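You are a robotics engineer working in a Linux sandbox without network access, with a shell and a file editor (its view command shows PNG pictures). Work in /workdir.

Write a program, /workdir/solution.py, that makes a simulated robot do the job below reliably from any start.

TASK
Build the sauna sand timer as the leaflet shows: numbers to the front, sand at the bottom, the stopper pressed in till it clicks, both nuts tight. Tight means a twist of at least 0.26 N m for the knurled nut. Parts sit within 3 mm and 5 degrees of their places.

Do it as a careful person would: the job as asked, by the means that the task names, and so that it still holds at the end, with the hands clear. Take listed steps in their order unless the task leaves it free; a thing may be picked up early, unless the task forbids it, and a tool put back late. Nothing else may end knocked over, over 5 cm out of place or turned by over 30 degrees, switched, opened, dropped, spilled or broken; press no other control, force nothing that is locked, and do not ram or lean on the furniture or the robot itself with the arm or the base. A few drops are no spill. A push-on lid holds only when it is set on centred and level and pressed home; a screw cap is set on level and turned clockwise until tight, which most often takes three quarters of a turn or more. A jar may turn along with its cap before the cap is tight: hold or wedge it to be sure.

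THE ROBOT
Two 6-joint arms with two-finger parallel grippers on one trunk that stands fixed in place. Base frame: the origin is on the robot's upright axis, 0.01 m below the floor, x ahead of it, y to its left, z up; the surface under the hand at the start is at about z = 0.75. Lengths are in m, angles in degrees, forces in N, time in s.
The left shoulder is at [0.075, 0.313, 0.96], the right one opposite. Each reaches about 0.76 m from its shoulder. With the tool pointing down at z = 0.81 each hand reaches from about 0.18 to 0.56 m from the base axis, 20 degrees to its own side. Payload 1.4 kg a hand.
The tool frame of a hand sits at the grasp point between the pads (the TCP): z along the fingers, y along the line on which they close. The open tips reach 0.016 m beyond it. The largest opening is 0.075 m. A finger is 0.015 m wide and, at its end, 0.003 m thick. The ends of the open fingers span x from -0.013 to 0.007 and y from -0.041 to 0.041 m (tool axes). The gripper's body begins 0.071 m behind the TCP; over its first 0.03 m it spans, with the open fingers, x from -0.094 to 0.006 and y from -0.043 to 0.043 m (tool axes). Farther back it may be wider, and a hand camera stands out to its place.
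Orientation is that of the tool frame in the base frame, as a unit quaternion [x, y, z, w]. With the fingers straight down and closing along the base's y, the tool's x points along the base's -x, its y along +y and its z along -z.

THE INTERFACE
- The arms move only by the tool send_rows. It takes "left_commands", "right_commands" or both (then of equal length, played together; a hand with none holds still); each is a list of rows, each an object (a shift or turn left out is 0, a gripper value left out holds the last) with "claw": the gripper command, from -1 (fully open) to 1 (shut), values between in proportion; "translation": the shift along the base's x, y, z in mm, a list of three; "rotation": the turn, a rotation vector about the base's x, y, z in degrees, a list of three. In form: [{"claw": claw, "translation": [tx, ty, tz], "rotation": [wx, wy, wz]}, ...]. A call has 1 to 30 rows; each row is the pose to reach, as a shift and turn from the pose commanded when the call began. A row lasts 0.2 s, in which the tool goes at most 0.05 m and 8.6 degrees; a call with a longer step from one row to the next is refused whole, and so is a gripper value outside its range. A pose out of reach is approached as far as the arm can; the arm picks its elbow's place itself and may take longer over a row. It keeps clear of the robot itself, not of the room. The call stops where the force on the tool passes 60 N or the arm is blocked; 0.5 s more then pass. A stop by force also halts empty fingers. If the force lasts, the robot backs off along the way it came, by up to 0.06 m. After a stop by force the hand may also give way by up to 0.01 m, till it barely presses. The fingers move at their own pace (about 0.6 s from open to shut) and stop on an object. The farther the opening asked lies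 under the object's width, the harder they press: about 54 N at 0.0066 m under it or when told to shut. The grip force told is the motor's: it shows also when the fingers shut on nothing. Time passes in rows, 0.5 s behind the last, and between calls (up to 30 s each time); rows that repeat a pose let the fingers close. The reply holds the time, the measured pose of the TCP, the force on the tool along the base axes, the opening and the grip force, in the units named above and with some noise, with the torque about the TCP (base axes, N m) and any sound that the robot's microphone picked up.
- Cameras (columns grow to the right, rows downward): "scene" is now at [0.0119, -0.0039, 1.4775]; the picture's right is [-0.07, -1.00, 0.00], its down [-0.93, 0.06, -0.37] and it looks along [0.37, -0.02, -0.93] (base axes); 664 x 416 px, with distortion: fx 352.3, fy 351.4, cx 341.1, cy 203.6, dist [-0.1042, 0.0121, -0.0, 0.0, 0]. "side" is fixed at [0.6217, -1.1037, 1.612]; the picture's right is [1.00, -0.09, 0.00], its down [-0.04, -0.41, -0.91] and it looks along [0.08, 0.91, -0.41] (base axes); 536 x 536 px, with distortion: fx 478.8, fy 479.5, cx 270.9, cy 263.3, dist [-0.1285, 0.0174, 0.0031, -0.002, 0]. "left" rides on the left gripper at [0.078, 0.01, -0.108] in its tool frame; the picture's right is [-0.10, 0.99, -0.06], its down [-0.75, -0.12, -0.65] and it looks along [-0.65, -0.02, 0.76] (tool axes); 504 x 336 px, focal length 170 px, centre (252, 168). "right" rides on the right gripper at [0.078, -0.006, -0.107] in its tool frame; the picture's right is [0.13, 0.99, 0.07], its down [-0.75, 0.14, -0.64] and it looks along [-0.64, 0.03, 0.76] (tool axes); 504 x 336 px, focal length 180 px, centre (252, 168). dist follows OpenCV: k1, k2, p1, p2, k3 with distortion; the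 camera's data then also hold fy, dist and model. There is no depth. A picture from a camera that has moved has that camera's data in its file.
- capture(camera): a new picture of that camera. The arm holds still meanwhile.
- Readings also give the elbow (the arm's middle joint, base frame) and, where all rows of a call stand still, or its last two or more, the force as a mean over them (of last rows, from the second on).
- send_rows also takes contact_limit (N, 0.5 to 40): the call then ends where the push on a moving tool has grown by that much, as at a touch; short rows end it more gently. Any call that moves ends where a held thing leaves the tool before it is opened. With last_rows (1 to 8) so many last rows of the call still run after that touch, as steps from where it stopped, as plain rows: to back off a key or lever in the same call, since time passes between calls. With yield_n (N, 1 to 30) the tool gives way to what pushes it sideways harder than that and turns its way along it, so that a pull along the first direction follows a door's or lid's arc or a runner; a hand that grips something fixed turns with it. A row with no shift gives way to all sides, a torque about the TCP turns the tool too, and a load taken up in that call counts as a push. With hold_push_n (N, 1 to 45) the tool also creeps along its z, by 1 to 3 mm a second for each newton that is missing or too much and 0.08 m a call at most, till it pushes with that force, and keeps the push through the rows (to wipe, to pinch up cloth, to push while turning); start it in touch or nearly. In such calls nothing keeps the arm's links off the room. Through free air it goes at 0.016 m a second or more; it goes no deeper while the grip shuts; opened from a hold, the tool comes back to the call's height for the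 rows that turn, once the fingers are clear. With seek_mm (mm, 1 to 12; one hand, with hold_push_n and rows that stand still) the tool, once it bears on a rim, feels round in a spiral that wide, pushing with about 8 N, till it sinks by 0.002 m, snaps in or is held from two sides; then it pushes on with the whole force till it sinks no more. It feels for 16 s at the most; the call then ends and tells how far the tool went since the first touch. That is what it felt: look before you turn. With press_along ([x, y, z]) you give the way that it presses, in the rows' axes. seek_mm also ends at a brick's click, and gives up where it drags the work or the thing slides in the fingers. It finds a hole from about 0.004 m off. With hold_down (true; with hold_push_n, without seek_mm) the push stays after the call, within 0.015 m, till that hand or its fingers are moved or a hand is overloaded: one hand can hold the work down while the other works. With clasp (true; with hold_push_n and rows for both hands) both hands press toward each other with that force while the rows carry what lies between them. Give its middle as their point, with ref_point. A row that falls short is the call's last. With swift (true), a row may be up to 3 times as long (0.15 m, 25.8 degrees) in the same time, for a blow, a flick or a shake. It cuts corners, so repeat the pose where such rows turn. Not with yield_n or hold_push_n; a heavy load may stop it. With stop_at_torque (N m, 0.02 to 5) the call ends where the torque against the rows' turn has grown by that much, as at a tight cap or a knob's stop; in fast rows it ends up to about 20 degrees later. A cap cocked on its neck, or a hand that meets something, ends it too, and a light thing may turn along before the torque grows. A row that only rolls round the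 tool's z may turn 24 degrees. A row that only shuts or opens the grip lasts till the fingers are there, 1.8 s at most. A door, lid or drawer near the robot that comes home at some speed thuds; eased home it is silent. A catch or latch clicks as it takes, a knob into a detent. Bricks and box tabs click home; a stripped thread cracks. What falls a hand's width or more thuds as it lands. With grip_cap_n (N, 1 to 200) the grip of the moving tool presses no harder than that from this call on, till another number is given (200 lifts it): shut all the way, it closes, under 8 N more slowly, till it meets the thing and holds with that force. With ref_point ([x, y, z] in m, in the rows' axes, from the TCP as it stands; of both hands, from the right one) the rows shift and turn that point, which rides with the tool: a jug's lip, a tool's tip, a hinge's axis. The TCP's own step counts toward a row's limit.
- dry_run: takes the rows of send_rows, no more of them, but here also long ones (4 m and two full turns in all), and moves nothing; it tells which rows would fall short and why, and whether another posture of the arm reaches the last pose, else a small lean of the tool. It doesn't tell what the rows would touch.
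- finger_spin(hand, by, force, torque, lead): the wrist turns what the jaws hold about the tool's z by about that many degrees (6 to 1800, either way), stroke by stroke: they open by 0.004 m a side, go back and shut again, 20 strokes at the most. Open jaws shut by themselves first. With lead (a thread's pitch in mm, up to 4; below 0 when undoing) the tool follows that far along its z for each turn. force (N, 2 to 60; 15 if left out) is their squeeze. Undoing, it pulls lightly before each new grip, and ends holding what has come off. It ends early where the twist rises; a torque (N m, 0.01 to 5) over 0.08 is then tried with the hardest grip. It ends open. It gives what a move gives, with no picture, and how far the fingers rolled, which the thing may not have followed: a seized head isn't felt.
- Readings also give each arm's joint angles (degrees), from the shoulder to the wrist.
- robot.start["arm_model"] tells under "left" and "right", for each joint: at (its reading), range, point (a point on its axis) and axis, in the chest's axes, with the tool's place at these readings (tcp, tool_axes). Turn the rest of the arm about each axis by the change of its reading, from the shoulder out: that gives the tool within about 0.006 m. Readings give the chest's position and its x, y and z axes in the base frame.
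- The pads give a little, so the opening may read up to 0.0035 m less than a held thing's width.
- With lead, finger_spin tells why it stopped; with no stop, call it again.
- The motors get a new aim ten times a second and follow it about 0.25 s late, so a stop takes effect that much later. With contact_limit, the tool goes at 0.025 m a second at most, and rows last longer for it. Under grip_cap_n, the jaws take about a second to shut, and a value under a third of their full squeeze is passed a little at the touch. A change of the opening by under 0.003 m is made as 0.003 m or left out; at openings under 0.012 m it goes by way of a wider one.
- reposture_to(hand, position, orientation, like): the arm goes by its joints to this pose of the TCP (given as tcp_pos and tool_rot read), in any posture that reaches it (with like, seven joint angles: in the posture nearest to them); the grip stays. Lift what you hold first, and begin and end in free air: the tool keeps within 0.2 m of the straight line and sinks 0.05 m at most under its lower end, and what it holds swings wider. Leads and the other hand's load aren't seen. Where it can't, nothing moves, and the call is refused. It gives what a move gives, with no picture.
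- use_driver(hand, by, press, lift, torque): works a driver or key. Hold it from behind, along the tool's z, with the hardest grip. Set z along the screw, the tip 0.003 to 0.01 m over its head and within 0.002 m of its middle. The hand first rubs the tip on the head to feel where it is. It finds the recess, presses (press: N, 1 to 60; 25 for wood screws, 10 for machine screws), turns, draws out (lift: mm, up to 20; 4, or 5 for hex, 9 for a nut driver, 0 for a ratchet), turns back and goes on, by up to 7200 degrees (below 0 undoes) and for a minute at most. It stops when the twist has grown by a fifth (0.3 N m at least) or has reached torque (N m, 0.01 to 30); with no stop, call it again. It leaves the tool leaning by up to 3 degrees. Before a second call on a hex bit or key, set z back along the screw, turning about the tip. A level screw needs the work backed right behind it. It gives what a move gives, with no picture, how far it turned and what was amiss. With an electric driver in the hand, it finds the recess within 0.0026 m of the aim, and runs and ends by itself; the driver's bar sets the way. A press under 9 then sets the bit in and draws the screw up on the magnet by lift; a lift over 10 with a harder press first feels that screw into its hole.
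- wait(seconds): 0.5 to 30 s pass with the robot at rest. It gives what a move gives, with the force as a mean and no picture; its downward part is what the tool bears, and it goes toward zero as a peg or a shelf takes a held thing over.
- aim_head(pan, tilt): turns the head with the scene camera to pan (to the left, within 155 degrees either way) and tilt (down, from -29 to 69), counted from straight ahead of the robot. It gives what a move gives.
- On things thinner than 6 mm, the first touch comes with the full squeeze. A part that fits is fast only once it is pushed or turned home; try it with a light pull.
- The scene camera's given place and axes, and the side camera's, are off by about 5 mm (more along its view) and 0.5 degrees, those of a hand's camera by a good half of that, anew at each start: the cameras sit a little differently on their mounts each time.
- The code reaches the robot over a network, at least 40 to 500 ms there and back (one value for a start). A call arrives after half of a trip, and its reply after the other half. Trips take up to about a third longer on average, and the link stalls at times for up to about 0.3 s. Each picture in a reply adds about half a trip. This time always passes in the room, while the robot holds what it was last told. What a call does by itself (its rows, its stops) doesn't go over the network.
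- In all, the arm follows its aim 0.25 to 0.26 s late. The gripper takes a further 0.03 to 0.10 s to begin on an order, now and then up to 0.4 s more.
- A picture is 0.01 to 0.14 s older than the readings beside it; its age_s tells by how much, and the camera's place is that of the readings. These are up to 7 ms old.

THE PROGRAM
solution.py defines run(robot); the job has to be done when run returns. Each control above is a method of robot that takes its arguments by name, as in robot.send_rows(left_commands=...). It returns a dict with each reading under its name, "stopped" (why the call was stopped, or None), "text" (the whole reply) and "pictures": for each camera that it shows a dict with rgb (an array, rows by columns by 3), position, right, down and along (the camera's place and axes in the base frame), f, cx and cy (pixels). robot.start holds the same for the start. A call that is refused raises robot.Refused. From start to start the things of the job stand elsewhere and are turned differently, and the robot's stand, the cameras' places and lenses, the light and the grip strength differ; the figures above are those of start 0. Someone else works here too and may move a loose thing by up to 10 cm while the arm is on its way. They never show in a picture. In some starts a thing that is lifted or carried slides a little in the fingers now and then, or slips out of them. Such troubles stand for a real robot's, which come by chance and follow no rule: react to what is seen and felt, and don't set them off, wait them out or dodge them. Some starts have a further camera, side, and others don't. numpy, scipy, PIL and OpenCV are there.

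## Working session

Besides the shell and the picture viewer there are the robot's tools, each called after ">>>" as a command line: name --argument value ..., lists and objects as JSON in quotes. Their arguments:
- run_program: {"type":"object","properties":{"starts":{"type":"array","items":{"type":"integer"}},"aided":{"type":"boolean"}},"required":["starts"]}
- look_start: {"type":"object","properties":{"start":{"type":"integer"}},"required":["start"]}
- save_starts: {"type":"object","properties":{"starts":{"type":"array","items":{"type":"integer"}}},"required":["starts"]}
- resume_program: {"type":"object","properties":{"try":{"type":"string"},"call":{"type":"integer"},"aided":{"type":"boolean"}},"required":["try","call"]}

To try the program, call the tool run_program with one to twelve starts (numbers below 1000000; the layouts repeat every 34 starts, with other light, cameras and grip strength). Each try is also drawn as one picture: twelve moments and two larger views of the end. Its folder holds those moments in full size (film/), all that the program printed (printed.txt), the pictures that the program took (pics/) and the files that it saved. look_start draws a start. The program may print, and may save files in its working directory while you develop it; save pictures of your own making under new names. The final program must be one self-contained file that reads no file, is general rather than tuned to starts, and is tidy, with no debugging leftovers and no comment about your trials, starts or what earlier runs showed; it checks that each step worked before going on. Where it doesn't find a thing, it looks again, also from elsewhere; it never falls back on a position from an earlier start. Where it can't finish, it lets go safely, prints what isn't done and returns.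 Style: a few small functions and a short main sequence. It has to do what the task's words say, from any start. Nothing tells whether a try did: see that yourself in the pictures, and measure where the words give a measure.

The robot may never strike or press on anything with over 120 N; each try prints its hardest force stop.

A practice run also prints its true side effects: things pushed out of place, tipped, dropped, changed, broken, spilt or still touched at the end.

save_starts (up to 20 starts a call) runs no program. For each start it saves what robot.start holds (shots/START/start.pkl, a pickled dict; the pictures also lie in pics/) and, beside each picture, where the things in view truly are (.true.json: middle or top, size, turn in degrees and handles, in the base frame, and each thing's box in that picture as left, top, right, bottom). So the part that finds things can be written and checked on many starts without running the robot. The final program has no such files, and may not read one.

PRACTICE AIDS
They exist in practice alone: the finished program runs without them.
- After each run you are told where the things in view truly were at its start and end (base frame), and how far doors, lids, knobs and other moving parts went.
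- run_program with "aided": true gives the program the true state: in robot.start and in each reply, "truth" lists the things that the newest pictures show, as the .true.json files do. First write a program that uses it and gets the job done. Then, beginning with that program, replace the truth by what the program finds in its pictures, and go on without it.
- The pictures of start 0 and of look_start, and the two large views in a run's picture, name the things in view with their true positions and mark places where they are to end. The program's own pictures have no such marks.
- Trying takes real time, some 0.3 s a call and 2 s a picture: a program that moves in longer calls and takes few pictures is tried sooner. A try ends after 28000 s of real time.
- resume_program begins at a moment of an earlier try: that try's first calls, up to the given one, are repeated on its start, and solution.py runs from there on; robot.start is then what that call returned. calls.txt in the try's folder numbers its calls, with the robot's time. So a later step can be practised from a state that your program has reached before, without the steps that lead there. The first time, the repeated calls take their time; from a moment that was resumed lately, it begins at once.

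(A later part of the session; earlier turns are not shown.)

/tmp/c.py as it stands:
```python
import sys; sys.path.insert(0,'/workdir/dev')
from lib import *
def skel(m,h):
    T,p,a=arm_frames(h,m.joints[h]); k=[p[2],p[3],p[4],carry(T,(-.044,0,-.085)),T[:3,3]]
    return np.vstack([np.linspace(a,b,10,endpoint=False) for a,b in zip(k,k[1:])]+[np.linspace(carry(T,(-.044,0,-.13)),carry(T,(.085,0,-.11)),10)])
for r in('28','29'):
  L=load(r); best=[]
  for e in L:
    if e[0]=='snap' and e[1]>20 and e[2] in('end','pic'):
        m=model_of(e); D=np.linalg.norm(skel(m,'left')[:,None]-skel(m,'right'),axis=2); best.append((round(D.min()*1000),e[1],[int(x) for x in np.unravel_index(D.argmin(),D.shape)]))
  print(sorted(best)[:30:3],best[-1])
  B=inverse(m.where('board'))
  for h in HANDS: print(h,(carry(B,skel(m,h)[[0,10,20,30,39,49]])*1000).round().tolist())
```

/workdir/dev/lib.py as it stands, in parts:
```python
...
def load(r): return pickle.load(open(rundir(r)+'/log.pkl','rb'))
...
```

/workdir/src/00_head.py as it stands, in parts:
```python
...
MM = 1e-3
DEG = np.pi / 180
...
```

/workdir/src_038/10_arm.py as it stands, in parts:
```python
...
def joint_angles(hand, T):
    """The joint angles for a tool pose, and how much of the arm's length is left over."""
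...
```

```bash
cd /workdir; cat src/87_scale.py src/90_run.py; cat dev/c.py dev/dbg.py dev/brief.sh
```

```text
# ---------------------------------------------------------------- keeping the scale upright

UPRIGHT = 2.1 * MM


def lean_of_scale(rig, hand):
    """Looks how far the scale's middle lies behind its place. Its slot is wide enough for it to lean either way."""
    model, pictures, trials = rig.model, rig.look(hand, unsure=["scale"]), []
    place = inverse(model.where("base")) @ place_of(model, "scale")
    for lean in np.linspace(-6, 6, 7) * DEG:
        trial = model.copy()
        trial.put("scale", place @ turn(0, lean), doubt(0.4, 0.3, 1.5, 0.5) * (1, 1, 1, 1, 0.1, 1), "base")
        trial.fit(pictures, ["scale"])
        trials.append((edge_lengths(trial, pictures, "scale")[0], trial))
    say('leans', *[f'{t.values["scale"][1, 2] / DEG:.1f}:{s:.0f}' for s, t in trials])
    model.adopt(max(trials, key=score_of)[1])
    say('lean', carry(inverse(place) @ model.values["scale"], KIT["scale"].middle)[1] / MM, sighting(model, pictures, "scale"))
    if not is_seen(model, pictures, "scale"):
        raise Trouble("the scale can't be seen in its slot")
    return carry(inverse(place) @ model.values["scale"], KIT["scale"].middle)[1]


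def prod_scale(rig, way):
    """Pushes the scale from behind (1) or from the front (-1) till it stands. Gives the hand that did it."""
    model, (hand, touch) = rig.model, prodding_pose(rig.model, way)

    def goal(distance):
        return place_of(model, "scale") @ pose((0, way * distance, 0)) @ touch

    make_finger(rig, hand)
    rig.travel(hand, goal(STAND_OFF))
    for distance in np.array([15, 8, 4.5, 2, 0.5, -1, -2.5, -4]) * MM:
        if way * lean_of_scale(rig, hand) < 0.9 * MM:
            break
        rig.nudge(hand, 0.8 * (goal(distance) - model.where(hand))[:3, 3])
        say(' prod', distance / MM, (inverse(place_of(model, "scale")) @ model.where(hand) - touch)[:3, 3] / MM, rig.force(hand))
    rig.slide(hand, pose((goal(STAND_OFF) - goal(0))[:3, 3]) @ rig.command(hand), 0.004)
    return hand


def rock_back(rig):
    """Tips the built timer back a little, since no finger gets in front of the scale any more."""
    model, base = rig.model, rig.model.where("base")
    hand, T = steepest_pose(model, carry(base, np.array((0, -45, 118)) * MM * model.size))
    room, along = Room(model, hand, ignore=HANDS), base[:3, :3] @ unit(np.array([0, 1, 0.38]))
    touch = min((pose(base[:3, 1] * reach * MM) @ T for reach in range(25)), key=lambda at: abs(room.gap(at, 0)))
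    make_finger(rig, hand)
    rig.travel(hand, lifted(T, 0.012))
    rig.look(hand)
    rig.settle(hand, FINGERTIP, T @ FINGERTIP, 2 * MM)
    start = rig.command(hand)
    for _ in range(10):
        left = 0.009 - (model.where(hand) - touch)[:3, 3] @ along
        say(' rock', left / MM, rig.force(hand))
        if left < 0.7 * MM:
            break
        rig.slide(hand, pose(along * np.clip(0.6 * left, 1.5 * MM, 0.01)) @ rig.command(hand), 2 * MM)
    rig.slide(hand, start, 2 * MM)
    model.loosen("base", NUDGED)


def straighten(rig, name):
    model = rig.model
    for _ in range(5):
        lean = lean_of_scale(rig, come_close(rig, name, model.where("base")[:3, 0]))
        if abs(lean) < UPRIGHT:
            return
        if lean < 0 and model.parents["crossbar"] == "base":
            rock_back(rig)
        elif abs(lean_of_scale(rig, prod_scale(rig, np.sign(lean)))) < UPRIGHT:
            return
    raise Trouble(f"the {name} keeps leaning")


# ---------------------------------------------------------------- the job

# What is done to which part, and how often it is tried.
STEPS = [
    (mount, "scale", 8), (straighten, "scale", 3),
    (mount, "glass", 8),
    (mount, "spindle 1", 8), (mount, "spindle 2", 8),
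    (mount, "crossbar", 8),
    (mount, "stopper", 8), (press, "stopper", 3),
    (mount, "washer 1", 8), (mount, "washer 2", 8),
    (mount, "nut 1", 8), (tighten, "nut 1", 3),
    (mount, "nut 2", 8), (tighten, "nut 2", 3),
    (straighten, "scale", 3),
]


def back_off(rig):
    """Brings both hands up out of the work, and opens those that hold no part."""
    model = rig.model
    for hand in set(HANDS) - rig.parked:
        load = rig.load(hand)
        if load and model.opening[hand] < EMPTY:
            model.hang(load[0], "board")
        with contextlib.suppress(Trouble):
            if not load and model.opening[hand] > EMPTY:
                rig.open(hand, model.opening[hand] + min(PLAYS))
            rig.slide(hand, lifted(model.where(hand), 0.04), 0.005)


def persist(rig, step, name, tries):
    """Does a step, and tries it again after a mishap."""
    rig.after_mishap = False
    for _ in range(tries - 1):
        try:
            return step(rig, name)
        except Trouble as trouble:
            print(f"Trying again: {trouble}.")
            back_off(rig)
            rig.after_mishap = True
    return step(rig, name)


def leave(rig):
    """Puts back what is still held, and takes the hands away."""
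    back_off(rig)
    for hand in HANDS:
        with contextlib.suppress(Trouble):
            if rig.load(hand):
                set_down(rig, rig.load(hand)[0], rig.taken_from)
        with contextlib.suppress(Trouble):
            rig.park(hand)


def run(robot):
    rig, todo = Rig(robot), list(STEPS)
    try:
        survey(rig)
        while todo:
            persist(rig, *todo[0])
            todo.pop(0)
        for hand in HANDS:
            rig.park(hand)
        print("The sand timer is built.")
    except Trouble as trouble:
        print(f"Stopped: {trouble}. Not done:", ", ".join(f"{step.__name__} {name}" for step, name, _ in todo))
        leave(rig)
MINUTES = 65; TROUBLES = 4

# ---- practice harness
import pickle, time, traceback, base64, zlib, os
np.set_printoptions(precision=2, suppress=True, linewidth=200)
_LOG = []; _TXT = open('log.txt', 'w')
def say(*a): print(f'[{_Spy.calls}]', *[round(float(x), 2) if isinstance(x, (float, np.floating)) else '(' + ' '.join(f'{v:.1f}' for v in x.ravel()) + ')' if isinstance(x, np.ndarray) else x for x in a], file=_TXT, flush=True)
_T0 = time.time(); _TROUBLES = [0]; _SC = [0]
class _Spy:
    calls = 0
    def __init__(s, robot): s.r = robot; s.extra = 'clock' not in robot.start; s.start = robot.wait(seconds=0.5) if s.extra else robot.start; s.Refused = robot.Refused
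    def __getattr__(s, n):
        def f(**kw):
            if time.time() - _T0 > 60 * globals().get('MINUTES', 45) or _TROUBLES[0] > globals().get('TROUBLES', 2): raise RuntimeError('cap')
            o = getattr(s.r, n)(**kw); _Spy.calls += 1
            if n == 'capture' and o.get('truth'):
                for t in o['truth']:
                    if t['name'] == 'minute scale' and _RIG[0].model.parents.get('scale') == 'base' and _SC[-1] != (t['centre'], t['tilt']): _SC.append((t['centre'], t['tilt'])); say('TRUE scale', *_SC[-1])
            _LOG.append(('call', _Spy.calls, n, kw, dict(o)))
            if n != 'capture':
                extra = [l for l in o['text'].split('\n') if not l.startswith(('clock', 'left_', 'right_', 'chest', 'head pan', 'left joints', 'right joints', 'truth'))]
                if extra: say('TEXT', extra)
            return o
        return f
_RIG = [None]
def snap(tag):
    rig = _RIG[0]; d = {k: v for k, v in vars(rig).items() if k not in ('robot', 'model', 'reply')}
    _LOG.append(('snap', _Spy.calls, tag, copy.deepcopy(vars(rig.model)), copy.deepcopy(d)))
_send = Rig.send
def _s(self, *a, **k):
    snap('send'); return _send(self, *a, **k)
Rig.send = _s
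_pic = Rig.picture
def _p(self, *a, **k):
    snap('pic'); return _pic(self, *a, **k)
Rig.picture = _p
_init = Rig.__init__
def _i(self, robot):
    _init(self, robot); _RIG[0] = self
    if _STATE:
        _Spy.calls, m, d = pickle.loads(zlib.decompress(base64.b64decode(_STATE[min(_STATE, key=lambda c: abs(c - robot.start['clock']))]))); vars(self.model).update(m); vars(self).update(d); self.take_in(robot.start); _Spy.calls += robot.extra
Rig.__init__ = _i
def _trace(name):
    g = globals()[name]
    def f(*a, **k):
        args = [x for x in a if isinstance(x, str)]; t = time.process_time(); snap(name + ' ' + ' '.join(args)); say('>', name, *args, *([f'{(time.time() - _T0) / 60:.1f} min'] if name in ('mount', 'tighten', 'straighten') else [])); _TROUBLES[0] += name == 'back_off'
        try: r = g(*a, **k)
        except Trouble as e: say('!', name, *args, e); raise
        if isinstance(r, (bool, np.bool_)): say('<', name, *args, r)
        return r
    globals()[name] = f; f.__name__ = name
for _n in _TRACE:
    if _n in globals(): _trace(_n)
STEPS = [(globals()[s.__name__], n, t) for s, n, t in STEPS]
_survey, _persist, _STEP = survey, persist, [0]
def survey(rig):
    if 'board' not in rig.model.values: _survey(rig)
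def persist(rig, step, name, tries):
    _STEP[0] += 1
    if not hasattr(rig, 'step'): rig.step = 0 if not hasattr(rig, 'done') else max(i + 1 for i, s in enumerate(STEPS[:-1]) if s[1] in rig.done or (s[0] is mount and rig.model.parents[s[1]] == 'base'))
    if _STEP[0] <= rig.step: return
    if _STEP[0] > globals().get('LAST', 99): return
    _persist(rig, step, name, tries); rig.step = _STEP[0]
_run = run
def run(robot):
    _LOG.append(('call', 0, 'start', {}, dict(robot.start)))
    try: _run(_Spy(robot))
    except Exception: say(traceback.format_exc()); print(traceback.format_exc()[-200:])
    finally:
        snap('end'); say('cpu', round(time.process_time())); pickle.dump(_LOG, open('log.pkl', 'wb'))
for s in "$@"; do d=$(ls -d /workdir/runs/*_start$s | tail -1); echo == $d; python3 - $d/log.txt <<'P'
import sys,re
out=[];taps=0
for l in open(sys.argv[1]):
    l=l.rstrip(); b=l.split('] ',1)[-1].strip()
    if re.match(r'> (mount|tighten|straighten|press)',b): out.append('\n'+l.replace('> ','').replace(' min','m'))
    elif b.startswith('grip'): w=b.split(); out.append(f'{w[-5][0]}{w[-4]}/{float(w[-1]):.0f}')
    elif b.startswith('tap'): out.append('t')
    elif b.startswith('turned') and '(' not in b.split()[1]: out.append('.')
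    elif b.startswith('SHIFTED'): out.append('SH'+re.search(r'\(.*?\)',b)[0])
    elif b.startswith('placed'): out.append(b.split(' base')[0][7:])
    elif b.startswith('TRUE'): out.append('TRUE'+b.split()[-1])
    elif b.startswith('lean '): out.append('L'+b.split()[1])
    elif b.startswith('press '): out.append(b.split()[1])
    elif re.match(r'!|TEXT|STUCK|missing|wound|stroke|Traceback|\w*Error|> (rock|prod|search|set_down)|cpu|marks|view 0',b): out.append(l[:110])
print(' '.join(out).replace('t t','tt').replace('t t','tt').replace('. .','..').replace('. .','..'))
P
done
```

```bash
cd /workdir; sh dev/brief.sh 46 47 | cut -c1-1500; cat dev/tr.py; cat dev/show.py; cat dev/build.py
```

```text
== /workdir/runs/045_start46

[16] mount scale 0.5m [23] marks 1.0 0.03 l0.28/58 [38] > set_down scale [58] marks 1.0 0.15 r0.77/10 t TRUE1 True (-0.2 20.3 8.2) (0.1 0.6) 
[91] straighten scale 3.6m L0.14 
[95] mount glass 3.8m l0.96/50 TRUE0 t TRUE0 True (-0.1 -2.9 7.5) (1.0 0.2) 
[132] mount spindle 1 5.3m r0.93/34 t TRUE0 True (55.9 -2.7 19.8) (-0.4 0.4) 
[174] mount spindle 2 7.1m l1.0/50 tt True (-55.8 -2.7 20.4) (0.1 -0.1) 
[215] mount crossbar 8.6m r0.41/51 t [250] STUCK (-0.8 -0.5 18.4) (-0.4 -0.6 0.3) t [253] STUCK (0.2 0.5 11.9) (-0.7 -1.1 -0.3) t [255] STUCK (0.2 1.5 23.2) (-1.1 -0.1 1.0) t [257] STUCK (-0.2 1.9 23.0) (-1.1 -0.2 1.3) t [261] STUCK (0.4 4.6 15.5) (0.5 0.0 2.5) t [263] STUCK (2.6 1.9 22.8) (0.3 0.3 2.3) TRUE6 t [271] STUCK (-0.3 -0.2 12.3) (-1.2 0.2 1.4) t [274] STUCK (1.3 -0.0 21.4) (-0.2 -1.0 0.8) ttttt [285] STUCK (0.4 0.2 11.6) (0.5 -0.6 -0.6) ttttttt [297] STUCK (-0.5 1.1 21.5) (0.1 0.5 0.2) tt [300] STUCK (1.6 0.8 24.3) (1.2 1.0 2.6) tttttttt [313] ! insert crossbar the crossbar doesn't go in [313] ! mount crossbar the crossbar doesn't go in 
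[316] mount crossbar 14.0m tttttttttttt SH(-0.4 -4.5 -7.2) [353] ! insert crossbar the right hand can't reach there [353] ! mount crossbar the right hand can't reach there 
[356] mount crossbar 16.6m [356] ! mount crossbar there is no spotto stand the crossbar on 
[357] mount crossbar 16.9m [357] ! mount crossbar there is no spotto stand the crossbar on 
[358] mount crossbar 17.1m [358] ! mount crossbar there is no spotto stand the crossbar on [358] Traceback (most recent call last): Traceback (most recent call last): RuntimeError: cap [358] cpu 90
== /workdir/runs/045_start47

[16] mount scale 0.5m [23] marks 1.0 0.02 l0.84/66 SH(-0.5 0.2 0.1) tt [54] STUCK (-0.4 -0.7 8.7) (-0.3 0.2 3.6) ttt [58] STUCK (-1.5 0.3 10.4) (0.1 0.8 5.8) tt TRUE0 True (0.0 20.1 7.4) (-0.0 0.2) 
[71] straighten scale 3.1m L0.13 
[74] mount glass 3.3m l0.95/50 t True (-0.2 -2.6 6.9) (0.5 0.1) 
[112] mount spindle 1 4.9m l0.93/50 t True (56.3 -2.4 20.1) (-0.1 0.0) 
[155] mount spindle 2 6.5m l0.94/50 ttttt [193] STUCK (2.2 -1.3 109.4) (-1.9 1.1 5.7) tt [202] STUCK (0.8 -0.8 109.6) (-0.2 0.9 5.5) t [205] STUCK (4.8 -1.2 109.7) (-1.3 1.0 4.4) t True (-56.3 -3.3 20.0) (-0.1 -0.0) 
[216] mount crossbar 9.6m l0.84/54 [235] ! take crossbar the left hand is held back [235] ! mount crossbar the left hand is held back 
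[237] mount crossbar 10.4m [241] > search_for crossbar l0.84/54 [261] TEXT ['stopped in row 6 (left hand): the held thing leftthe tool; the commanded pose is now the measure [261] ! insert crossbar stopped in row 6 (left hand): the held thing leftthe tool; the commanded pose is now  [261] ! mount crossbar stopped in row 6 (left hand): the held thing leftthe tool; the commanded pose is now t 
[262] mount crossbar 11.4m [266] missing crossbar -0.04 [266] > search_for crossbar SH(-2.4 -4.0 4.3) l0.93/66 t True (0.5 -2.5 120.2) (0.0 -0.3) 
[303] mount stopper 13.2m l0.99/66 t True (0.6 -2.9 128.1) (0.2 0.5) 
[339] press stopper 4 8 12 16 20 24 28 [355] TEXT ['heard: snap'] 32 
[357] mount washer 1 16.2m l0.96/60 t True (-56.5 -2.7 134.4) (-0.2 -0.7) 
[392] mount washer 2 17.7m r0.92/54 t True (55.7 -2.7 134.2) (-0.1 -0.3) 
[429] mount nut 1 19.1m l0.88/48 t TRUE6 True (-56.3 -2.6 146.9) (-0.1 0.4) 
[472] tighten nut 1 21.5m [472] stroke left 224 82.0 ... TRUE6 ....... [560] TEXT ['stopped in row 3 (left hand): the torque grew by the amount asked; the commanded pose is now the  [567] wound 10 True 0.61 0.05 140.25 
[570] mount nut 2 30.4m l1.0/66 t True (56.0 -2.4 146.5) (-0.1 0.0) 
[607] tighten nut 2 32.1m [607] stroke left 224 82.0 ... TRUE6 ...... TRUE6 . [701] TEXT ['stopped in row 7 (left hand): the torque grew by the amount asked; the commanded pose is now the  [705] wound 10 False 0.02 0.04 140.33 [712] TEXT ['stopped in row 8 (left hand): the held thing leftthe tool; the commanded pose is now the measure [715] wound 11 False 0.04 0.04 140.33 [725] TEXT ['stopped in row 13 (left hand): the held thing leftthe tool; the commanded pose is now the measur [729] wound 12 False 0.01 0.04 139.1 [735] TEXT ['stopped in row 13 (left hand): the torque grew by the amount asked; the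 commanded pose is now the [738] wound 13 True 0.59 0.04 139.1 
[741] straighten scale 41.2m L4.87 [745] > prod_scale L4.82 L4.97 L5.29 L4.64 TRUE5 L4.03 TRUE0 L0.21 L-0.22 [771] cpu 104
# tr.py RUN first last thing hand
from lib import *
r,a,b,n,h=sys.argv[1:6]
for e in load(r):
    if e[0]=='call' and int(a)<=e[1]<=int(b):
        t=[x for x in e[4].get('truth') or [] if n in x['name']]
        if e[2]=='capture': print(e[1],e[3]['camera'],*[(x['centre'],x['yaw'],x['tilt'],x['foot_top_z']) for x in t])
        elif h!='-': print(e[1],e[2],*[e[4][h+k] for k in ('_gripper_width','_ft_force','_tcp_pos')])
# show.py RUN first last [thing[:z_mm] zoom] [raw]  -> pics/b.png
from lib import *
a=[x for x in sys.argv[1:] if x not in('raw','both')]; L=load(a[0]); ims=[];lab=[]
for c,pic,s,tr in views(L):
    if int(a[1])<=c<=int(a[2]):
        m=model_of(s); p=pic()
        for names in ([['mat'],m.things()] if 'both' in sys.argv else [['mat']] if 'raw' in sys.argv else [m.things()]):
            if len(a)>3:
                n,*z=a[3].split(':'); at=np.array([float(x) for x in (['0','0']+z)[-3:]])*MM if z else KIT[n].middle
                ims.append(draw(m,p,names,float(a[4]),(carry(m.where(n),at*m.size),(360,360))))
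            else: ims.append(cv2.resize(draw(m,p,names,1.4),(705,470)))
            lab.append(f'{c} {p.camera}')
mont(ims,4 if len(a)>3 else 2,'/workdir/pics/b.png',lab)
# build.py [final] | [extra.py] [resume RUN CALL [RUN CALL ...]]
import sys,glob,pickle,zlib,base64,re
a=sys.argv[1:]; s=''.join(open(f).read() for f in sorted(glob.glob('/workdir/src/*.py')))
if 'final' in a:
    s=re.sub(r'^ *say\(.*\n','',s,flags=re.M).rstrip()+'\n'
else:
    for f in a:
        if f.endswith('.py'): s+='\n'+open(f).read()
    st={}
    if 'resume' in a:
      r=a[a.index('resume')+1:]
      for run,c in zip(r[::2],r[1::2]):
        L=pickle.load(open(f'/workdir/runs/{run}/log.pkl','rb'))
        e=[x for x in L if x[0]=='snap' and x[1]==int(c) and x[2] not in('send','pic')] or [x for x in L if x[0]=='snap' and x[1]==int(c)]
        clock=[x[4]['clock'] for x in L if x[0]=='call' and x[1]<=int(c) and 'clock' in x[4]][-1]
        st[clock]=base64.b64encode(zlib.compress(pickle.dumps((e[-1][1],e[-1][3],e[-1][4])))).decode(); print('state',e[-1][2],clock); del L
    s+=f'\n_STATE={st!r}\n_TRACE="survey mount take insert press tighten search_for read_scale confirm set_down locate back_off straighten rock_back prod_scale come_close".split()\n'+open('/workdir/dev/dbg.py').read()
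open('/workdir/solution.py','w').write(s); compile(s,'s','exec')
```

```bash
cd /workdir; awk '/mount crossbar/{f=1} f' runs/045_start46/log.txt | head -120 | cut -c1-160
```

```text
[215] > mount crossbar 8.6 min
[221] > take crossbar
[221] grip crossbar right 0.41 0.41 15.66 51.29
[226] > confirm crossbar
[226] sight crossbar 0.82 0.82 163.81 162.98
[226] < confirm crossbar True
[227]    settle (-0.3 -1.0 0.0) (0.0 -0.1 -0.2) (0.0 0.1 -0.2 0.2 -0.1 -0.1)
[229] > confirm crossbar
[229] sight crossbar 0.82 0.82 170.21 169.94
[229] < confirm crossbar True
[231]    settle (0.6 -0.4 5.6) (0.1 -0.4 -0.1) (0.1 0.6 -0.4 0.1 -0.2 -0.1)
[232]    settle (-0.5 -0.7 0.2) (-0.3 0.4 -0.1) (0.1 0.6 -0.2 -0.4 -0.3 -0.1)
[233] width 15.66 12.9 34.3
[236] held (0.0 2.4 -0.7) (0.5 -0.7 -0.4) at (214.3 47.3 -89.6)
[236] sight crossbar 0.76 0.76 153.22 152.6
[236] spin 0.83
[236] > insert crossbar
[238] view 2.54
[241]    settle (-1.7 -1.5 -4.9) (-0.4 0.7 -0.0) (0.1 -0.2 -0.1 -0.3 0.2 -0.1)
[244] held (0.2 2.0 -0.7) (1.4 -0.4 -0.5) at (-0.8 -2.0 31.2)
[244] sight crossbar 0.71 0.71 194.19 193.76
[245]    settle (0.7 0.1 2.0) (0.2 -0.2 -0.2) (0.1 -0.2 -0.0 -0.4 0.2 -0.2)
[248] held (0.2 2.0 -0.9) (1.5 -0.5 -0.5) at (-0.5 0.5 32.4)
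[248] sight crossbar 0.72 0.72 195.83 195.93
[249] tap (0.0 0.0 0.0) (-1.2 -1.1 -3.0) (-0.2 0.2 0.0) (-0.4 -1.4 -0.4)
[249]    lower (1.2 1.1 -19.4) 3.3 (-0.4 -1.4 -0.4)
[250] STUCK (-0.8 -0.5 18.4) (-0.4 -0.6 0.3)
[251] tap (-0.4 0.4 0.0) (-0.4 -0.2 -0.3) (-0.1 -0.0 0.3) (0.6 -0.7 0.9)
[251]    lower (0.4 0.2 -22.0) 5.66 (0.6 -0.7 0.9)
[252]    lower (1.0 0.8 -16.5) 4.21 (-0.5 -0.7 -0.2)
[253] STUCK (0.2 0.5 11.9) (-0.7 -1.1 -0.3)
[254] tap (0.1 -0.8 0.0) (-0.4 1.0 0.6) (0.2 -0.1 0.2) (-0.7 -0.8 -0.1)
[254]    lower (0.4 -1.0 -23.0) 6.51 (-0.7 -0.8 -0.1)
[255] STUCK (0.2 1.5 23.2) (-1.1 -0.1 1.0)
[256] tap (0.6 0.8 0.0) (-1.2 1.0 0.7) (-0.1 0.0 0.2) (0.0 -0.1 -0.6)
[256]    lower (1.2 -1.0 -23.1) 6.65 (0.0 -0.1 -0.6)
[257] STUCK (-0.2 1.9 23.0) (-1.1 -0.2 1.3)
[258] tap (-1.1 -0.2 0.0) (0.0 3.4 -0.1) (0.5 -0.2 0.4) (0.1 0.6 1.4)
[258]    lower (-0.0 -3.4 -22.2) 5.64 (0.1 0.6 1.4)
[259]    lower (-1.4 -5.0 -20.2) 7.43 (0.5 1.3 1.3)
[260]    lower (-0.1 -4.5 -15.9) 5.15 (1.5 0.8 0.4)
[261] STUCK (0.4 4.6 15.5) (0.5 0.0 2.5)
[262] tap (1.0 -0.7 0.0) (0.4 -0.2 0.3) (0.0 0.1 0.1) (-0.1 -0.4 -0.7)
[262]    lower (-0.4 0.2 -22.7) 6.37 (-0.1 -0.4 -0.7)
[263] STUCK (2.6 1.9 22.8) (0.3 0.3 2.3)
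[264]    settle (-0.8 -0.5 -4.7) (-0.2 0.4 0.3) (0.1 -0.3 -0.3 -0.2 0.4 -0.1)
[265]    settle (-0.1 0.0 -1.1) (-0.1 0.1 0.1) (0.1 -0.4 -0.3 -0.2 0.4 -0.0)
[267] TRUE scale [0.57, 0.067, 0.817] 6
[268] held (1.2 -0.0 1.9) (0.3 0.3 -0.2) at (-1.2 2.7 31.4)
[268] sight crossbar 0.19 0.37 50.32 84.07
[269] tap (-0.0 0.0 0.0) (-0.1 -0.4 -1.0) (-0.2 0.4 -0.0) (0.8 1.6 -0.1)
[269]    lower (0.1 0.4 -21.3) 1.86 (0.8 1.6 -0.1)
[270]    lower (0.9 0.6 -17.3) 1.86 (0.5 0.3 0.6)
[271] STUCK (-0.3 -0.2 12.3) (-1.2 0.2 1.4)
[272] tap (-0.3 -0.5 0.0) (0.3 -1.5 1.0) (-0.1 -0.1 -0.2) (0.1 -0.5 -0.4)
[272]    lower (-0.3 1.5 -23.4) 3.54 (0.1 -0.5 -0.4)
[273]    lower (-0.9 0.3 -22.3) 6.27 (0.3 -0.4 -0.3)
[274] STUCK (1.3 -0.0 21.4) (-0.2 -1.0 0.8)
[275] tap (0.7 0.3 0.0) (1.2 -0.0 2.2) (0.1 -0.2 -0.1) (0.5 0.6 -0.1)
[276] tap (-0.9 0.4 0.0) (-0.3 0.6 2.3) (-0.0 -0.2 -0.2) (0.2 0.0 1.2)
[277] tap (0.5 -1.0 0.0) (-0.4 -0.4 2.1) (0.4 -0.1 0.1) (0.3 1.0 -0.1)
[278] tap (0.4 1.2 0.0) (0.5 1.1 3.0) (0.3 -0.2 -0.1) (0.8 -0.4 0.6)
[279]    settle (0.4 0.5 0.2) (0.0 0.1 0.0) (0.1 -0.5 -0.0 -0.4 0.4 -0.0)
[282] held (1.0 -0.1 3.2) (0.1 0.9 -0.3) at (-1.8 1.3 31.3)
[282] sight crossbar 0.19 0.28 48.93 62.88
[283] tap (-0.0 -0.0 0.0) (-0.7 -1.0 -2.1) (-0.2 0.1 -0.1) (0.6 -0.9 -0.9)
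[283]    lower (0.7 1.0 -20.3) 1.06 (0.6 -0.9 -0.9)
[284]    lower (0.6 0.9 -17.6) 2.36 (0.0 0.4 -0.1)
[285] STUCK (0.4 0.2 11.6) (0.5 -0.6 -0.6)
[286] tap (0.7 -0.2 0.0) (0.8 0.6 5.2) (0.2 -0.4 0.1) (1.1 0.2 -0.1)
[287] tap (-0.6 0.8 0.0) (-0.1 0.9 3.1) (0.1 -0.4 -0.1) (0.8 0.3 0.3)
[288] tap (-0.2 -1.2 0.0) (-0.8 -1.5 2.7) (0.1 -0.1 0.0) (1.0 0.0 1.2)
[289] tap (1.1 0.9 0.0) (1.2 1.0 2.8) (0.3 -0.2 -0.2) (0.8 -0.3 -0.4)
[290] tap (-1.6 0.1 0.0) (-0.7 -0.4 3.4) (0.1 -0.3 -0.1) (-1.0 -0.2 -1.2)
[291]    settle (-0.0 0.1 1.0) (0.2 -0.1 0.0) (0.1 -0.4 -0.1 -0.3 0.5 -0.0)
[294] held (1.0 0.1 3.3) (-0.1 0.5 -0.4) at (-1.0 0.2 36.4)
[294] sight crossbar 0.17 0.31 43.61 71.67
[295] tap (0.0 -0.0 0.0) (-0.9 -1.1 3.1) (-0.0 0.1 -0.2) (0.7 -0.9 -0.1)
[296] tap (-0.0 0.8 0.0) (-0.4 -0.5 -0.1) (-0.0 0.1 -0.2) (0.5 0.2 0.4)
[296]    lower (0.4 0.5 -22.2) 3.23 (0.5 0.2 0.4)
[297] STUCK (-0.5 1.1 21.5) (0.1 0.5 0.2)
[298] tap (-0.8 -0.9 0.0) (-0.7 -0.6 3.3) (0.3 -0.4 -0.0) (0.3 -0.6 0.3)
[299] tap (1.5 0.2 0.0) (0.9 0.5 1.8) (-0.1 -0.4 -0.2) (-0.3 -0.5 1.7)
[299]    lower (-0.9 -0.5 -24.1) 4.89 (-0.3 -0.5 1.7)
[300] STUCK (1.6 0.8 24.3) (1.2 1.0 2.6)
[301] tap (-1.4 1.0 0.0) (-1.1 0.5 2.2) (-0.2 -0.2 -0.1) (0.7 0.1 -0.5)
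[302] tap (0.4 -1.9 0.0) (0.5 -2.2 2.7) (0.1 -0.3 -0.2) (-0.1 0.2 -0.1)
[303]    settle (-0.2 -0.4 2.9) (0.1 -0.1 -0.1) (0.1 -0.2 -0.0 -0.5 0.4 -0.1)
[304]    settle (-1.1 0.0 -0.5) (-0.1 -0.2 0.0) (0.0 -0.1 -0.5 -0.2 0.3 -0.1)
[307] held (0.9 1.2 2.2) (-1.5 -1.7 -1.4) at (-1.4 -2.7 30.2)
[307] sight crossbar 0.22 0.39 57.95 107.22
[308] tap (0.0 0.0 0.0) (1.6 1.2 5.7) (0.4 -0.4 -0.1) (0.3 0.2 1.5)
[309] tap (-1.0 -0.3 0.0) (2.1 2.9 4.3) (0.7 -0.7 -0.1) (-1.6 -1.0 1.1)
[310] tap (1.3 -0.6 0.0) (3.2 1.6 5.6) (0.5 -0.5 0.0) (-1.8 0.1 1.4)
[311] tap (-0.7 1.6 0.0) (-0.9 3.0 4.0) (0.3 -0.2 -0.1) (-0.7 -0.3 -0.5)
[312] tap (-0.7 -1.9 0.0) (2.1 1.3 4.6) (0.6 -0.6 -0.1) (0.6 0.5 0.9)
[313] tap (2.0 1.0 0.0) (2.8 3.5 5.8) (0.5 -0.2 -0.0) (-0.8 -0.2 0.9)
[313] ! insert crossbar the crossbar doesn't go in
[313] ! mount crossbar the crossbar doesn't go in
[313] > back_off
[316] > mount crossbar 14.0 min
[316] spin 0.94
[316] > insert crossbar
[319] view 2.34
[322]    settle (-2.5 -2.1 -9.7) (-0.7 1.2 -0.1) (0.0 -0.6 -0.2 -0.5 0.3 -0.3)
[323]    settle (0.0 -0.2 -1.7) (0.0 -0.0 0.1) (0.1 -0.6 -0.5 -0.2 0.3 -0.2)
[326] held (1.4 0.5 4.2) (-0.8 -2.4 -0.8) at (-1.1 1.3 32.2)
[326] sight crossbar 0.23 0.34 60.01 77.62
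[327]    settle (0.9 -0.1 5.6) (0.3 -0.4 -0.2) (0.1 -0.4 -0.2 -0.3 0.2 -0.3)
[328]    settle (2.1 1.4 5.2) (0.2 -0.4 0.2) (0.1 -0.4 0.3 -0.5 0.2 -0.1)
[329]    settle (-1.8 -0.3 -6.5) (-0.2 0.2 0.1) (0.0 -0.4 -0.4 0.0 0.2 -0.1)
[330]    settle (-1.0 0.6 0.3) (0.0 0.1 0.4) (0.0 -0.2 -0.7 0.1 0.3 0.0)
[333] held (0.6 1.4 2.3) (-1.6 -5.3 -1.5) at (-2.0 -2.9 31.9)
[333] sight crossbar 0.22 0.34 58.33 78.12
[334] tap (0.0 0.0 0.0) (0.5 1.1 8.4) (0.9 -0.6 -0.2) (-0.3 -0.1 1.1)
[335] tap (-0.4 0.4 0.0) (1.2 2.5 8.6) (0.8 -0.6 -0.2) (-0.5 0.8 1.5)
[336] tap (0.1 -0.8 0.0) (1.7 3.4 7.9) (0.8 -0.8 0.2) (-0.5 1.2 2.1)
[337] tap (0.6 0.8 0.0) (2.9 4.0 8.4) (1.1 -0.5 0.1) (0.3 1.4 2.3)
[338] tap (-1.1 -0.2 0.0) (0.9 3.6 6.6) (1.0 -0.6 0.2) (-0.9 0.6 2.6)
[339] tap (1.0 -0.7 0.0) (3.0 3.1 8.4) (1.1 -0.8 -0.0) (-0.6 0.5 1.7)
```

```bash
cd /workdir/dev; export OMP_NUM_THREADS=1 OPENBLAS_NUM_THREADS=1; python tr.py 045_start46 233 283 crossbar right; python show.py 045_start46 247 268
```

```text
233 send_rows 0.0129 [-5.0, -0.8, 3.1] [0.6095, -0.1418, 0.7831]
234 send_rows 0.0129 [-0.4, -0.4, -1.9] [0.6032, -0.1451, 0.8056]
235 wait 0.0129 [-0.5, -0.5, -1.2] [0.6032, -0.1451, 0.8055]
236 right ([0.624, -0.142, 0.792], 102.0, 1, [0.784, 0.8])
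237 send_rows 0.0129 [-0.2, 0.2, -0.4] [0.5188, 0.06, 0.9645]
238 send_rows 0.0129 [0.9, 0.9, 1.0] [0.5184, 0.06, 0.9443]
239 send_rows 0.0129 [0.5, 0.0, -0.2] [0.5184, 0.0599, 0.9441]
240 send_rows 0.0129 [-0.9, 0.9, -0.1] [0.5184, 0.0599, 0.9441]
241 send_rows 0.0129 [1.0, -0.2, 1.1] [0.5165, 0.0633, 0.9264]
242 wait 0.0129 [-0.5, -0.4, 0.5] [0.5165, 0.0633, 0.9264]
243 right ([0.541, 0.063, 0.913], 99.0, 0, [0.906, 0.92])
244 left ([0.541, 0.063, 0.913], 99.0, 0, [0.906, 0.92])
245 send_rows 0.0129 [0.9, -0.4, -0.2] [0.5192, 0.0631, 0.9275]
246 wait 0.0129 [0.0, 0.5, 0.3] [0.5192, 0.0631, 0.9274]
247 right ([0.543, 0.063, 0.914], 99.0, 0, [0.907, 0.921])
248 left ([0.543, 0.063, 0.914], 99.0, 0, [0.907, 0.921])
249 send_rows 0.0129 [-0.4, -1.4, -0.4] [0.5179, 0.062, 0.9153]
250 send_rows 0.0129 [-0.4, -0.6, 0.3] [0.5182, 0.0627, 0.9143]
251 send_rows 0.0129 [0.6, -0.7, 0.9] [0.5186, 0.0629, 0.9179]
252 send_rows 0.0129 [-0.5, -0.7, -0.2] [0.5179, 0.0626, 0.9124]
253 send_rows 0.0125 [-0.7, -1.1, -0.3] [0.519, 0.064, 0.9077]
254 send_rows 0.0065 [-0.7, -0.8, -0.1] [0.5185, 0.0643, 0.9188]
255 send_rows 0.0065 [-1.1, -0.1, 1.0] [0.5195, 0.0644, 0.919]
256 send_rows 0.0065 [0.0, -0.1, -0.6] [0.5176, 0.0645, 0.9189]
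257 send_rows 0.0065 [-1.1, -0.2, 1.3] [0.519, 0.0649, 0.9187]
258 send_rows 0.0065 [0.1, 0.6, 1.4] [0.5187, 0.0668, 0.918]
259 send_rows 0.0065 [0.5, 1.3, 1.3] [0.5199, 0.0684, 0.9159]
260 send_rows 0.0065 [1.5, 0.8, 0.4] [0.5186, 0.068, 0.9116]
261 send_rows 0.0065 [0.5, 0.0, 2.5] [0.5192, 0.0677, 0.9112]
262 send_rows 0.0065 [-0.1, -0.4, -0.7] [0.5191, 0.0636, 0.9185]
263 send_rows 0.0065 [0.3, 0.3, 2.3] [0.521, 0.0656, 0.9184]
264 send_rows 0.0065 [0.5, 0.0, -0.8] [0.518, 0.0633, 0.9246]
265 send_rows 0.0065 [0.6, 0.6, 0.4] [0.5185, 0.0639, 0.928]
266 wait 0.0065 [0.9, 0.0, 0.1] [0.5185, 0.0639, 0.928]
267 right ([0.541, 0.063, 0.922], 99.0, 36, [0.902, 0.941])
268 left ([0.541, 0.063, 0.922], 99.0, 36, [0.902, 0.941])
269 send_rows 0.0065 [0.8, 1.6, -0.1] [0.5159, 0.0623, 0.9183]
270 send_rows 0.0065 [0.5, 0.3, 0.6] [0.515, 0.0622, 0.9143]
271 send_rows 0.0065 [-1.2, 0.2, 1.4] [0.5154, 0.0627, 0.9091]
272 send_rows 0.0065 [0.1, -0.5, -0.4] [0.516, 0.0614, 0.9201]
273 send_rows 0.0065 [0.3, -0.4, -0.3] [0.5165, 0.0625, 0.9189]
274 send_rows 0.0065 [-0.2, -1.0, 0.8] [0.5169, 0.0627, 0.918]
275 send_rows 0.0065 [0.5, 0.6, -0.1] [0.5168, 0.0628, 0.9212]
276 send_rows 0.0065 [0.2, 0.0, 1.2] [0.5152, 0.0637, 0.9213]
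277 send_rows 0.0065 [0.3, 1.0, -0.1] [0.515, 0.0626, 0.9211]
278 send_rows 0.0065 [0.8, -0.4, 0.6] [0.5158, 0.0642, 0.922]
279 send_rows 0.0065 [0.3, 0.0, -0.2] [0.5159, 0.0636, 0.9283]
280 wait 0.0065 [0.2, 0.2, -0.8] [0.5159, 0.0636, 0.9283]
281 right ([0.539, 0.063, 0.922], 99.0, 37, [0.903, 0.942])
282 left ([0.539, 0.063, 0.922], 99.0, 37, [0.903, 0.942])
283 send_rows 0.0065 [0.6, -0.9, -0.9] [0.5143, 0.0611, 0.9181]
```

View /workdir/pics/b.png

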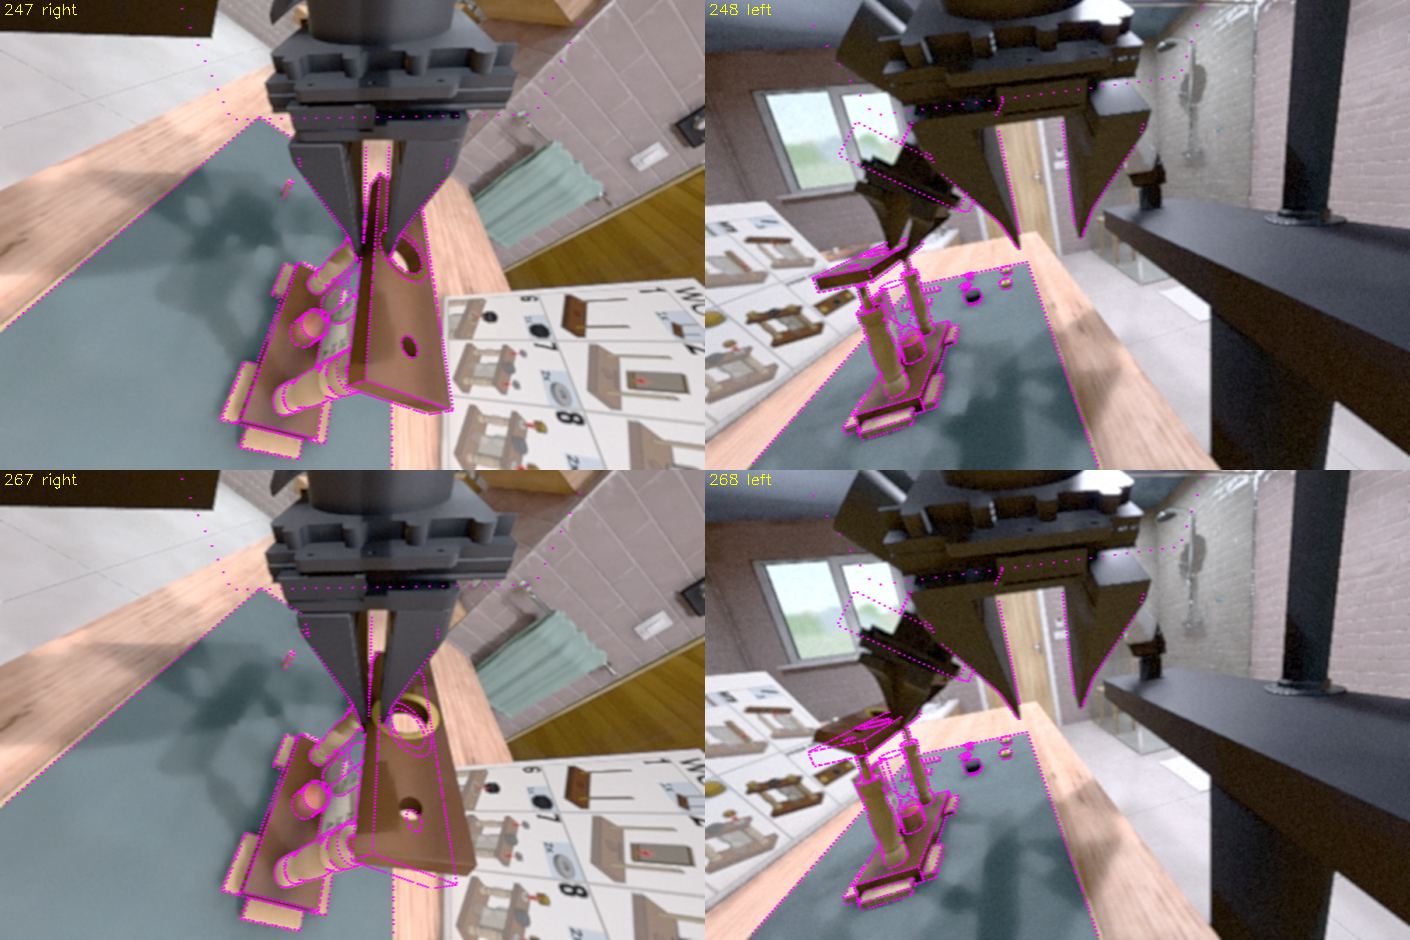

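```bash
cd /workdir/dev; export OMP_NUM_THREADS=1 OPENBLAS_NUM_THREADS=1; cat lib.py; cat > jl.py <<'E'
# jl.py RUN first last hand : per-joint lag after each call
from lib import *
r,a,b,h=sys.argv[1:5]; L=load(r); last=None
for i,e in enumerate(L):
    if e[0]=='call' and int(a)<=e[1]<=int(b) and e[2]=='send_rows' and h+'_commands' in e[3]:
        s=next(x for x in L[i:] if x[0]=='snap'); aim=s[4]['aim'][h]; told=s[4]['told'][h]
        q=joint_angles(h,told)[0]; c=joint_angles(h,aim)[0]
        print(e[1],len(e[3][h+'_commands']),'lag',(q-c)/DEG,'dq',(q-last)/DEG if last is not None else q/DEG,((told-aim)[:3,3]/MM).round(1),e[4][h+'_ft_force'],e[4][h+'_ft_torque']); last=q
E
python jl.py 045_start46 245 272 right
```

```text
import sys; sys.path.insert(0,'/workdir/dev')
from u import *
import time
say=print
for _f in sorted(glob.glob('/workdir/src/*.py')): exec(compile(open(_f).read(),_f,'exec'))
def tpose(o,h): return pose(o[h+'_tcp_pos'],Rotation.from_quat(o[h+'_tool_rot']).as_matrix())
def draw(m,p,names,s=3,box=None):
    im=cv2.resize((255*(p.rgb[...,::-1]/255)**.7).astype(np.uint8),None,fx=s,fy=s,interpolation=cv2.INTER_CUBIC)
    for o in m.outlines([p],names):
        for u in o.uv: cv2.circle(im,tuple((((u+.5)*s-.5)*16).astype(int)),8 if s<4 else 20,(255,0,255),-1,cv2.LINE_AA,4)
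    if box is not None:
        c=p.project(carry(inverse(m.camera_frame(p)[0]),box[0]))*s; im=cv2.getRectSubPix(im,box[1],tuple(np.round(c)+.5))
    return im if p.camera=='scene' else im[::-1,::-1].copy()

def rundir(r): return sorted(glob.glob(f'/workdir/runs/{r}'))[-1] if '_' in r else sorted(glob.glob(f'/workdir/runs/*_start{r}'))[-1]
def load(r): return pickle.load(open(rundir(r)+'/log.pkl','rb'))
def model_of(e):
    m=Model(); vars(m).update(copy.deepcopy(e[3])); return m
def views(L):
    "call number, picture, and the model as it was when the arm next moved"
    for i,e in enumerate(L):
        if e[0]=='call' and e[2]=='capture':
            s=next((x for x in L[i:] if x[0]=='snap' and x[2] in('send','end')),None)
            yield e[1],(lambda e=e:Picture(e[3]['camera'],e[4]['pictures'][e[3]['camera']])),s,e[4].get('truth')
def true_err(m,TT):
    out={}
    for n in KIT:
        c=[T for t,T in TT.items() if kind(t)==kind(n)]
        if n in m.values and c and n not in('board','base'):
            E=m.where(n,'base'); out[n]=min(((E[:3,3]-(inverse(TT['base'])@T)[:3,3])*1000 for T in c),key=np.linalg.norm)
    return out
def rig_at(L,c,tag=None):
    e=[x for x in L if x[0]=='snap' and x[1]==c and (tag is None or x[2].startswith(tag))][-1]
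    rig=Rig.__new__(Rig); rig.model=model_of(e); vars(rig).update(copy.deepcopy(e[4])); rig.drive=lambda h,p,**k: print('drive',h,len(p)); return rig
def why(rig,hand,T):
    model,room,load=rig.model,Room(rig.model,hand),rig.load(hand)
    gap=lambda at,l=load: room.gap(lifted(at,-SAG),model.opening[hand],l)
    print('ends',[(e[:3,3],gap(e),gap(e,None)) for e in (model.where(hand),T)])
    for height in room.floor+np.arange(0.05,0.4,0.04):
        path=route(model,hand,T,height); print(round(height-room.floor,2),[int(1000*gap(model.hand_at(hand,j))) for j in path])
245 12 lag [-0.2632 -0.4988 -0.7072  1.0658 -0.5738 -0.128 ] dq [ 45.8424  47.0499  60.4438  36.248  103.918  -58.7038] [ 0.5 -1.2  6.7] [0.9, -0.4, -0.2] [-0.02, 0.03, 0.01]
249 11 lag [-0.2592 -0.6634  0.2493  0.5023 -0.6284 -0.1926] dq [-0.0105  0.248   2.0724 -1.824  -0.1114 -0.063 ] [-0.6 -2.1  3.3] [-0.4, -1.4, -0.4] [-0.01, 0.02, 0.0]
250 3 lag [-0.207  -0.684  -0.316   0.9713 -0.5069 -0.196 ] dq [ 0.0599  0.1383  0.066  -0.3195  0.1257  0.0033] [-0.3 -1.5  6.3] [-0.4, -0.6, 0.3] [0.01, 0.02, 0.06]
251 12 lag [-0.3415 -0.7193 -0.1122  0.7411 -0.7466 -0.5228] dq [-0.0656 -0.1954 -0.4351  0.4791 -0.2334 -0.2729] [ 0.4 -2.   5.7] [0.6, -0.7, 0.9] [-0.06, 0.01, 0.03]
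252 3 lag [-0.2712 -0.638   0.0082  0.7892 -0.5452 -0.3923] dq [ 0.0779  0.24    0.752  -0.7405  0.2056  0.1371] [-0.3 -2.4  4.2] [-0.5, -0.7, -0.2] [-0.01, 0.02, 0.06]
253 5 lag [-0.2646 -0.983  -0.8858  1.6578 -0.5263 -0.2864] dq [ 0.0207  0.3497  0.6156 -1.3327  0.0266  0.118 ] [ 0.4 -1.6 11.5] [-0.7, -1.1, -0.3] [-0.02, 0.02, 0.05]
254 12 lag [-0.1446 -0.5464 -0.5666  0.8632 -0.694  -0.257 ] dq [-0.0168 -0.5666 -1.5492  2.0239 -0.2923 -0.1033] [-0.1  0.3  6.6] [-0.7, -0.8, -0.1] [0.01, 0.02, 0.01]
255 3 lag [-0.2298 -0.6023 -1.3762  1.6018 -0.7606 -0.337 ] dq [-0.0775  0.1046 -0.1806 -0.0491 -0.0624 -0.0733] [ 0.9  0.3 10.8] [-1.1, -0.1, 1.0] [0.02, -0.01, 0.03]
256 12 lag [-0.136  -0.908  -0.0433  0.9472 -0.655  -0.2924] dq [ 0.1683 -0.021  -0.0989  0.5037  0.1168  0.1027] [-1.5 -1.2  6.7] [0.0, -0.1, -0.6] [-0.04, 0.03, -0.02]
257 3 lag [-0.2279 -0.9174 -0.7849  1.4392 -0.7097 -0.323 ] dq [-0.0842  0.1459 -0.105  -0.2984 -0.0506 -0.0239] [-0.1 -0.9 10.5] [-1.1, -0.2, 1.3] [0.07, 0.01, 0.05]
258 12 lag [-0.2082 -0.2569 -0.7984  0.4692 -0.959  -0.3372] dq [ 0.0896 -0.0264  0.2918 -0.5773 -0.2301  0.032 ] [1.4 1.9 5.8] [0.1, 0.6, 1.4] [0.08, 0.05, 0.08]
259 3 lag [-0.1724 -0.3554 -0.7477 -0.0966 -0.9006 -0.4171] dq [ 0.0435  0.0628  0.6785 -1.3532  0.0626 -0.0732] [2.6 3.4 7.7] [0.5, 1.3, 1.3] [0.12, 0.0, 0.08]
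260 2 lag [-0.1006 -0.5124 -0.0052 -0.537  -0.873  -0.4135] dq [ 0.0717 -0.0815  1.0661 -0.8395  0.0274  0.0037] [1.3 3.  5.4] [1.5, 0.8, 0.4] [0.06, 0.0, 0.07]
261 3 lag [-0.1642 -0.6735 -0.9983  0.5949 -0.8255 -0.2472] dq [-0.056   0.1068 -0.0948 -0.0326  0.0515  0.1729] [ 1.9  2.6 11. ] [0.5, 0.0, 2.5] [0.1, -0.04, 0.09]
262 12 lag [-0.2397 -0.5186 -0.719   1.2708 -0.7639 -0.2191] dq [-0.288  -0.0523 -2.0708  3.1855 -0.0791 -0.1693] [-0.2 -0.9  6.4] [-0.1, -0.4, -0.7] [0.02, 0.04, 0.02]
263 3 lag [-0.2239 -0.6817 -0.8959  0.7317 -0.6877 -0.2037] dq [ 0.0235 -0.0048  0.4551 -1.3278  0.0804  0.022 ] [ 1.7  1.  10.3] [0.3, 0.3, 2.3] [0.08, 0.04, 0.09]
264 12 lag [-0.3393 -0.3431 -0.0855  0.7996 -0.9426 -0.4502] dq [ 0.0063 -0.1343 -1.7788  3.1523 -0.2033 -0.1533] [-0.4 -2.   1.5] [0.5, 0.0, -0.8] [0.01, 0.04, 0.02]
265 12 lag [-0.2946 -0.2554 -0.3732  0.9937 -0.8218 -0.412 ] dq [ 0.0804 -0.0015 -0.6039  0.3585  0.311   0.1948] [-0.3 -1.7  2.2] [0.6, 0.6, 0.4] [0.0, 0.03, 0.0]
269 11 lag [-0.3608  0.0485 -0.9785  1.5128 -0.9722 -0.3293] dq [ 0.1193 -1.6966  5.7872 -5.2318  0.1394 -0.2034] [ 0.3 -1.4  1.8] [0.8, 1.6, -0.1] [0.01, 0.04, 0.03]
270 3 lag [-0.3026 -0.1726 -0.5938  1.3604 -0.937  -0.2818] dq [ 0.0659 -0.0395  0.9838 -0.9314  0.0396  0.0542] [-0.6 -1.6  1.8] [0.5, 0.3, 0.6] [-0.03, 0.03, -0.01]
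271 5 lag [-0.2678 -0.7958 -0.8571  1.8642 -0.7934 -0.192 ] dq [ 0.041   0.1075  1.2135 -1.7024  0.147   0.0951] [-0.6 -1.6  8.6] [-1.2, 0.2, 1.4] [0.02, 0.04, 0.08]
272 12 lag [-0.3442 -0.3672 -0.41    1.068  -0.5938 -0.3211] dq [-0.0842 -0.5646 -1.4557  1.9694  0.162  -0.1467] [ 0.4 -2.5  3.5] [0.1, -0.5, -0.4] [-0.01, 0.02, 0.03]
```

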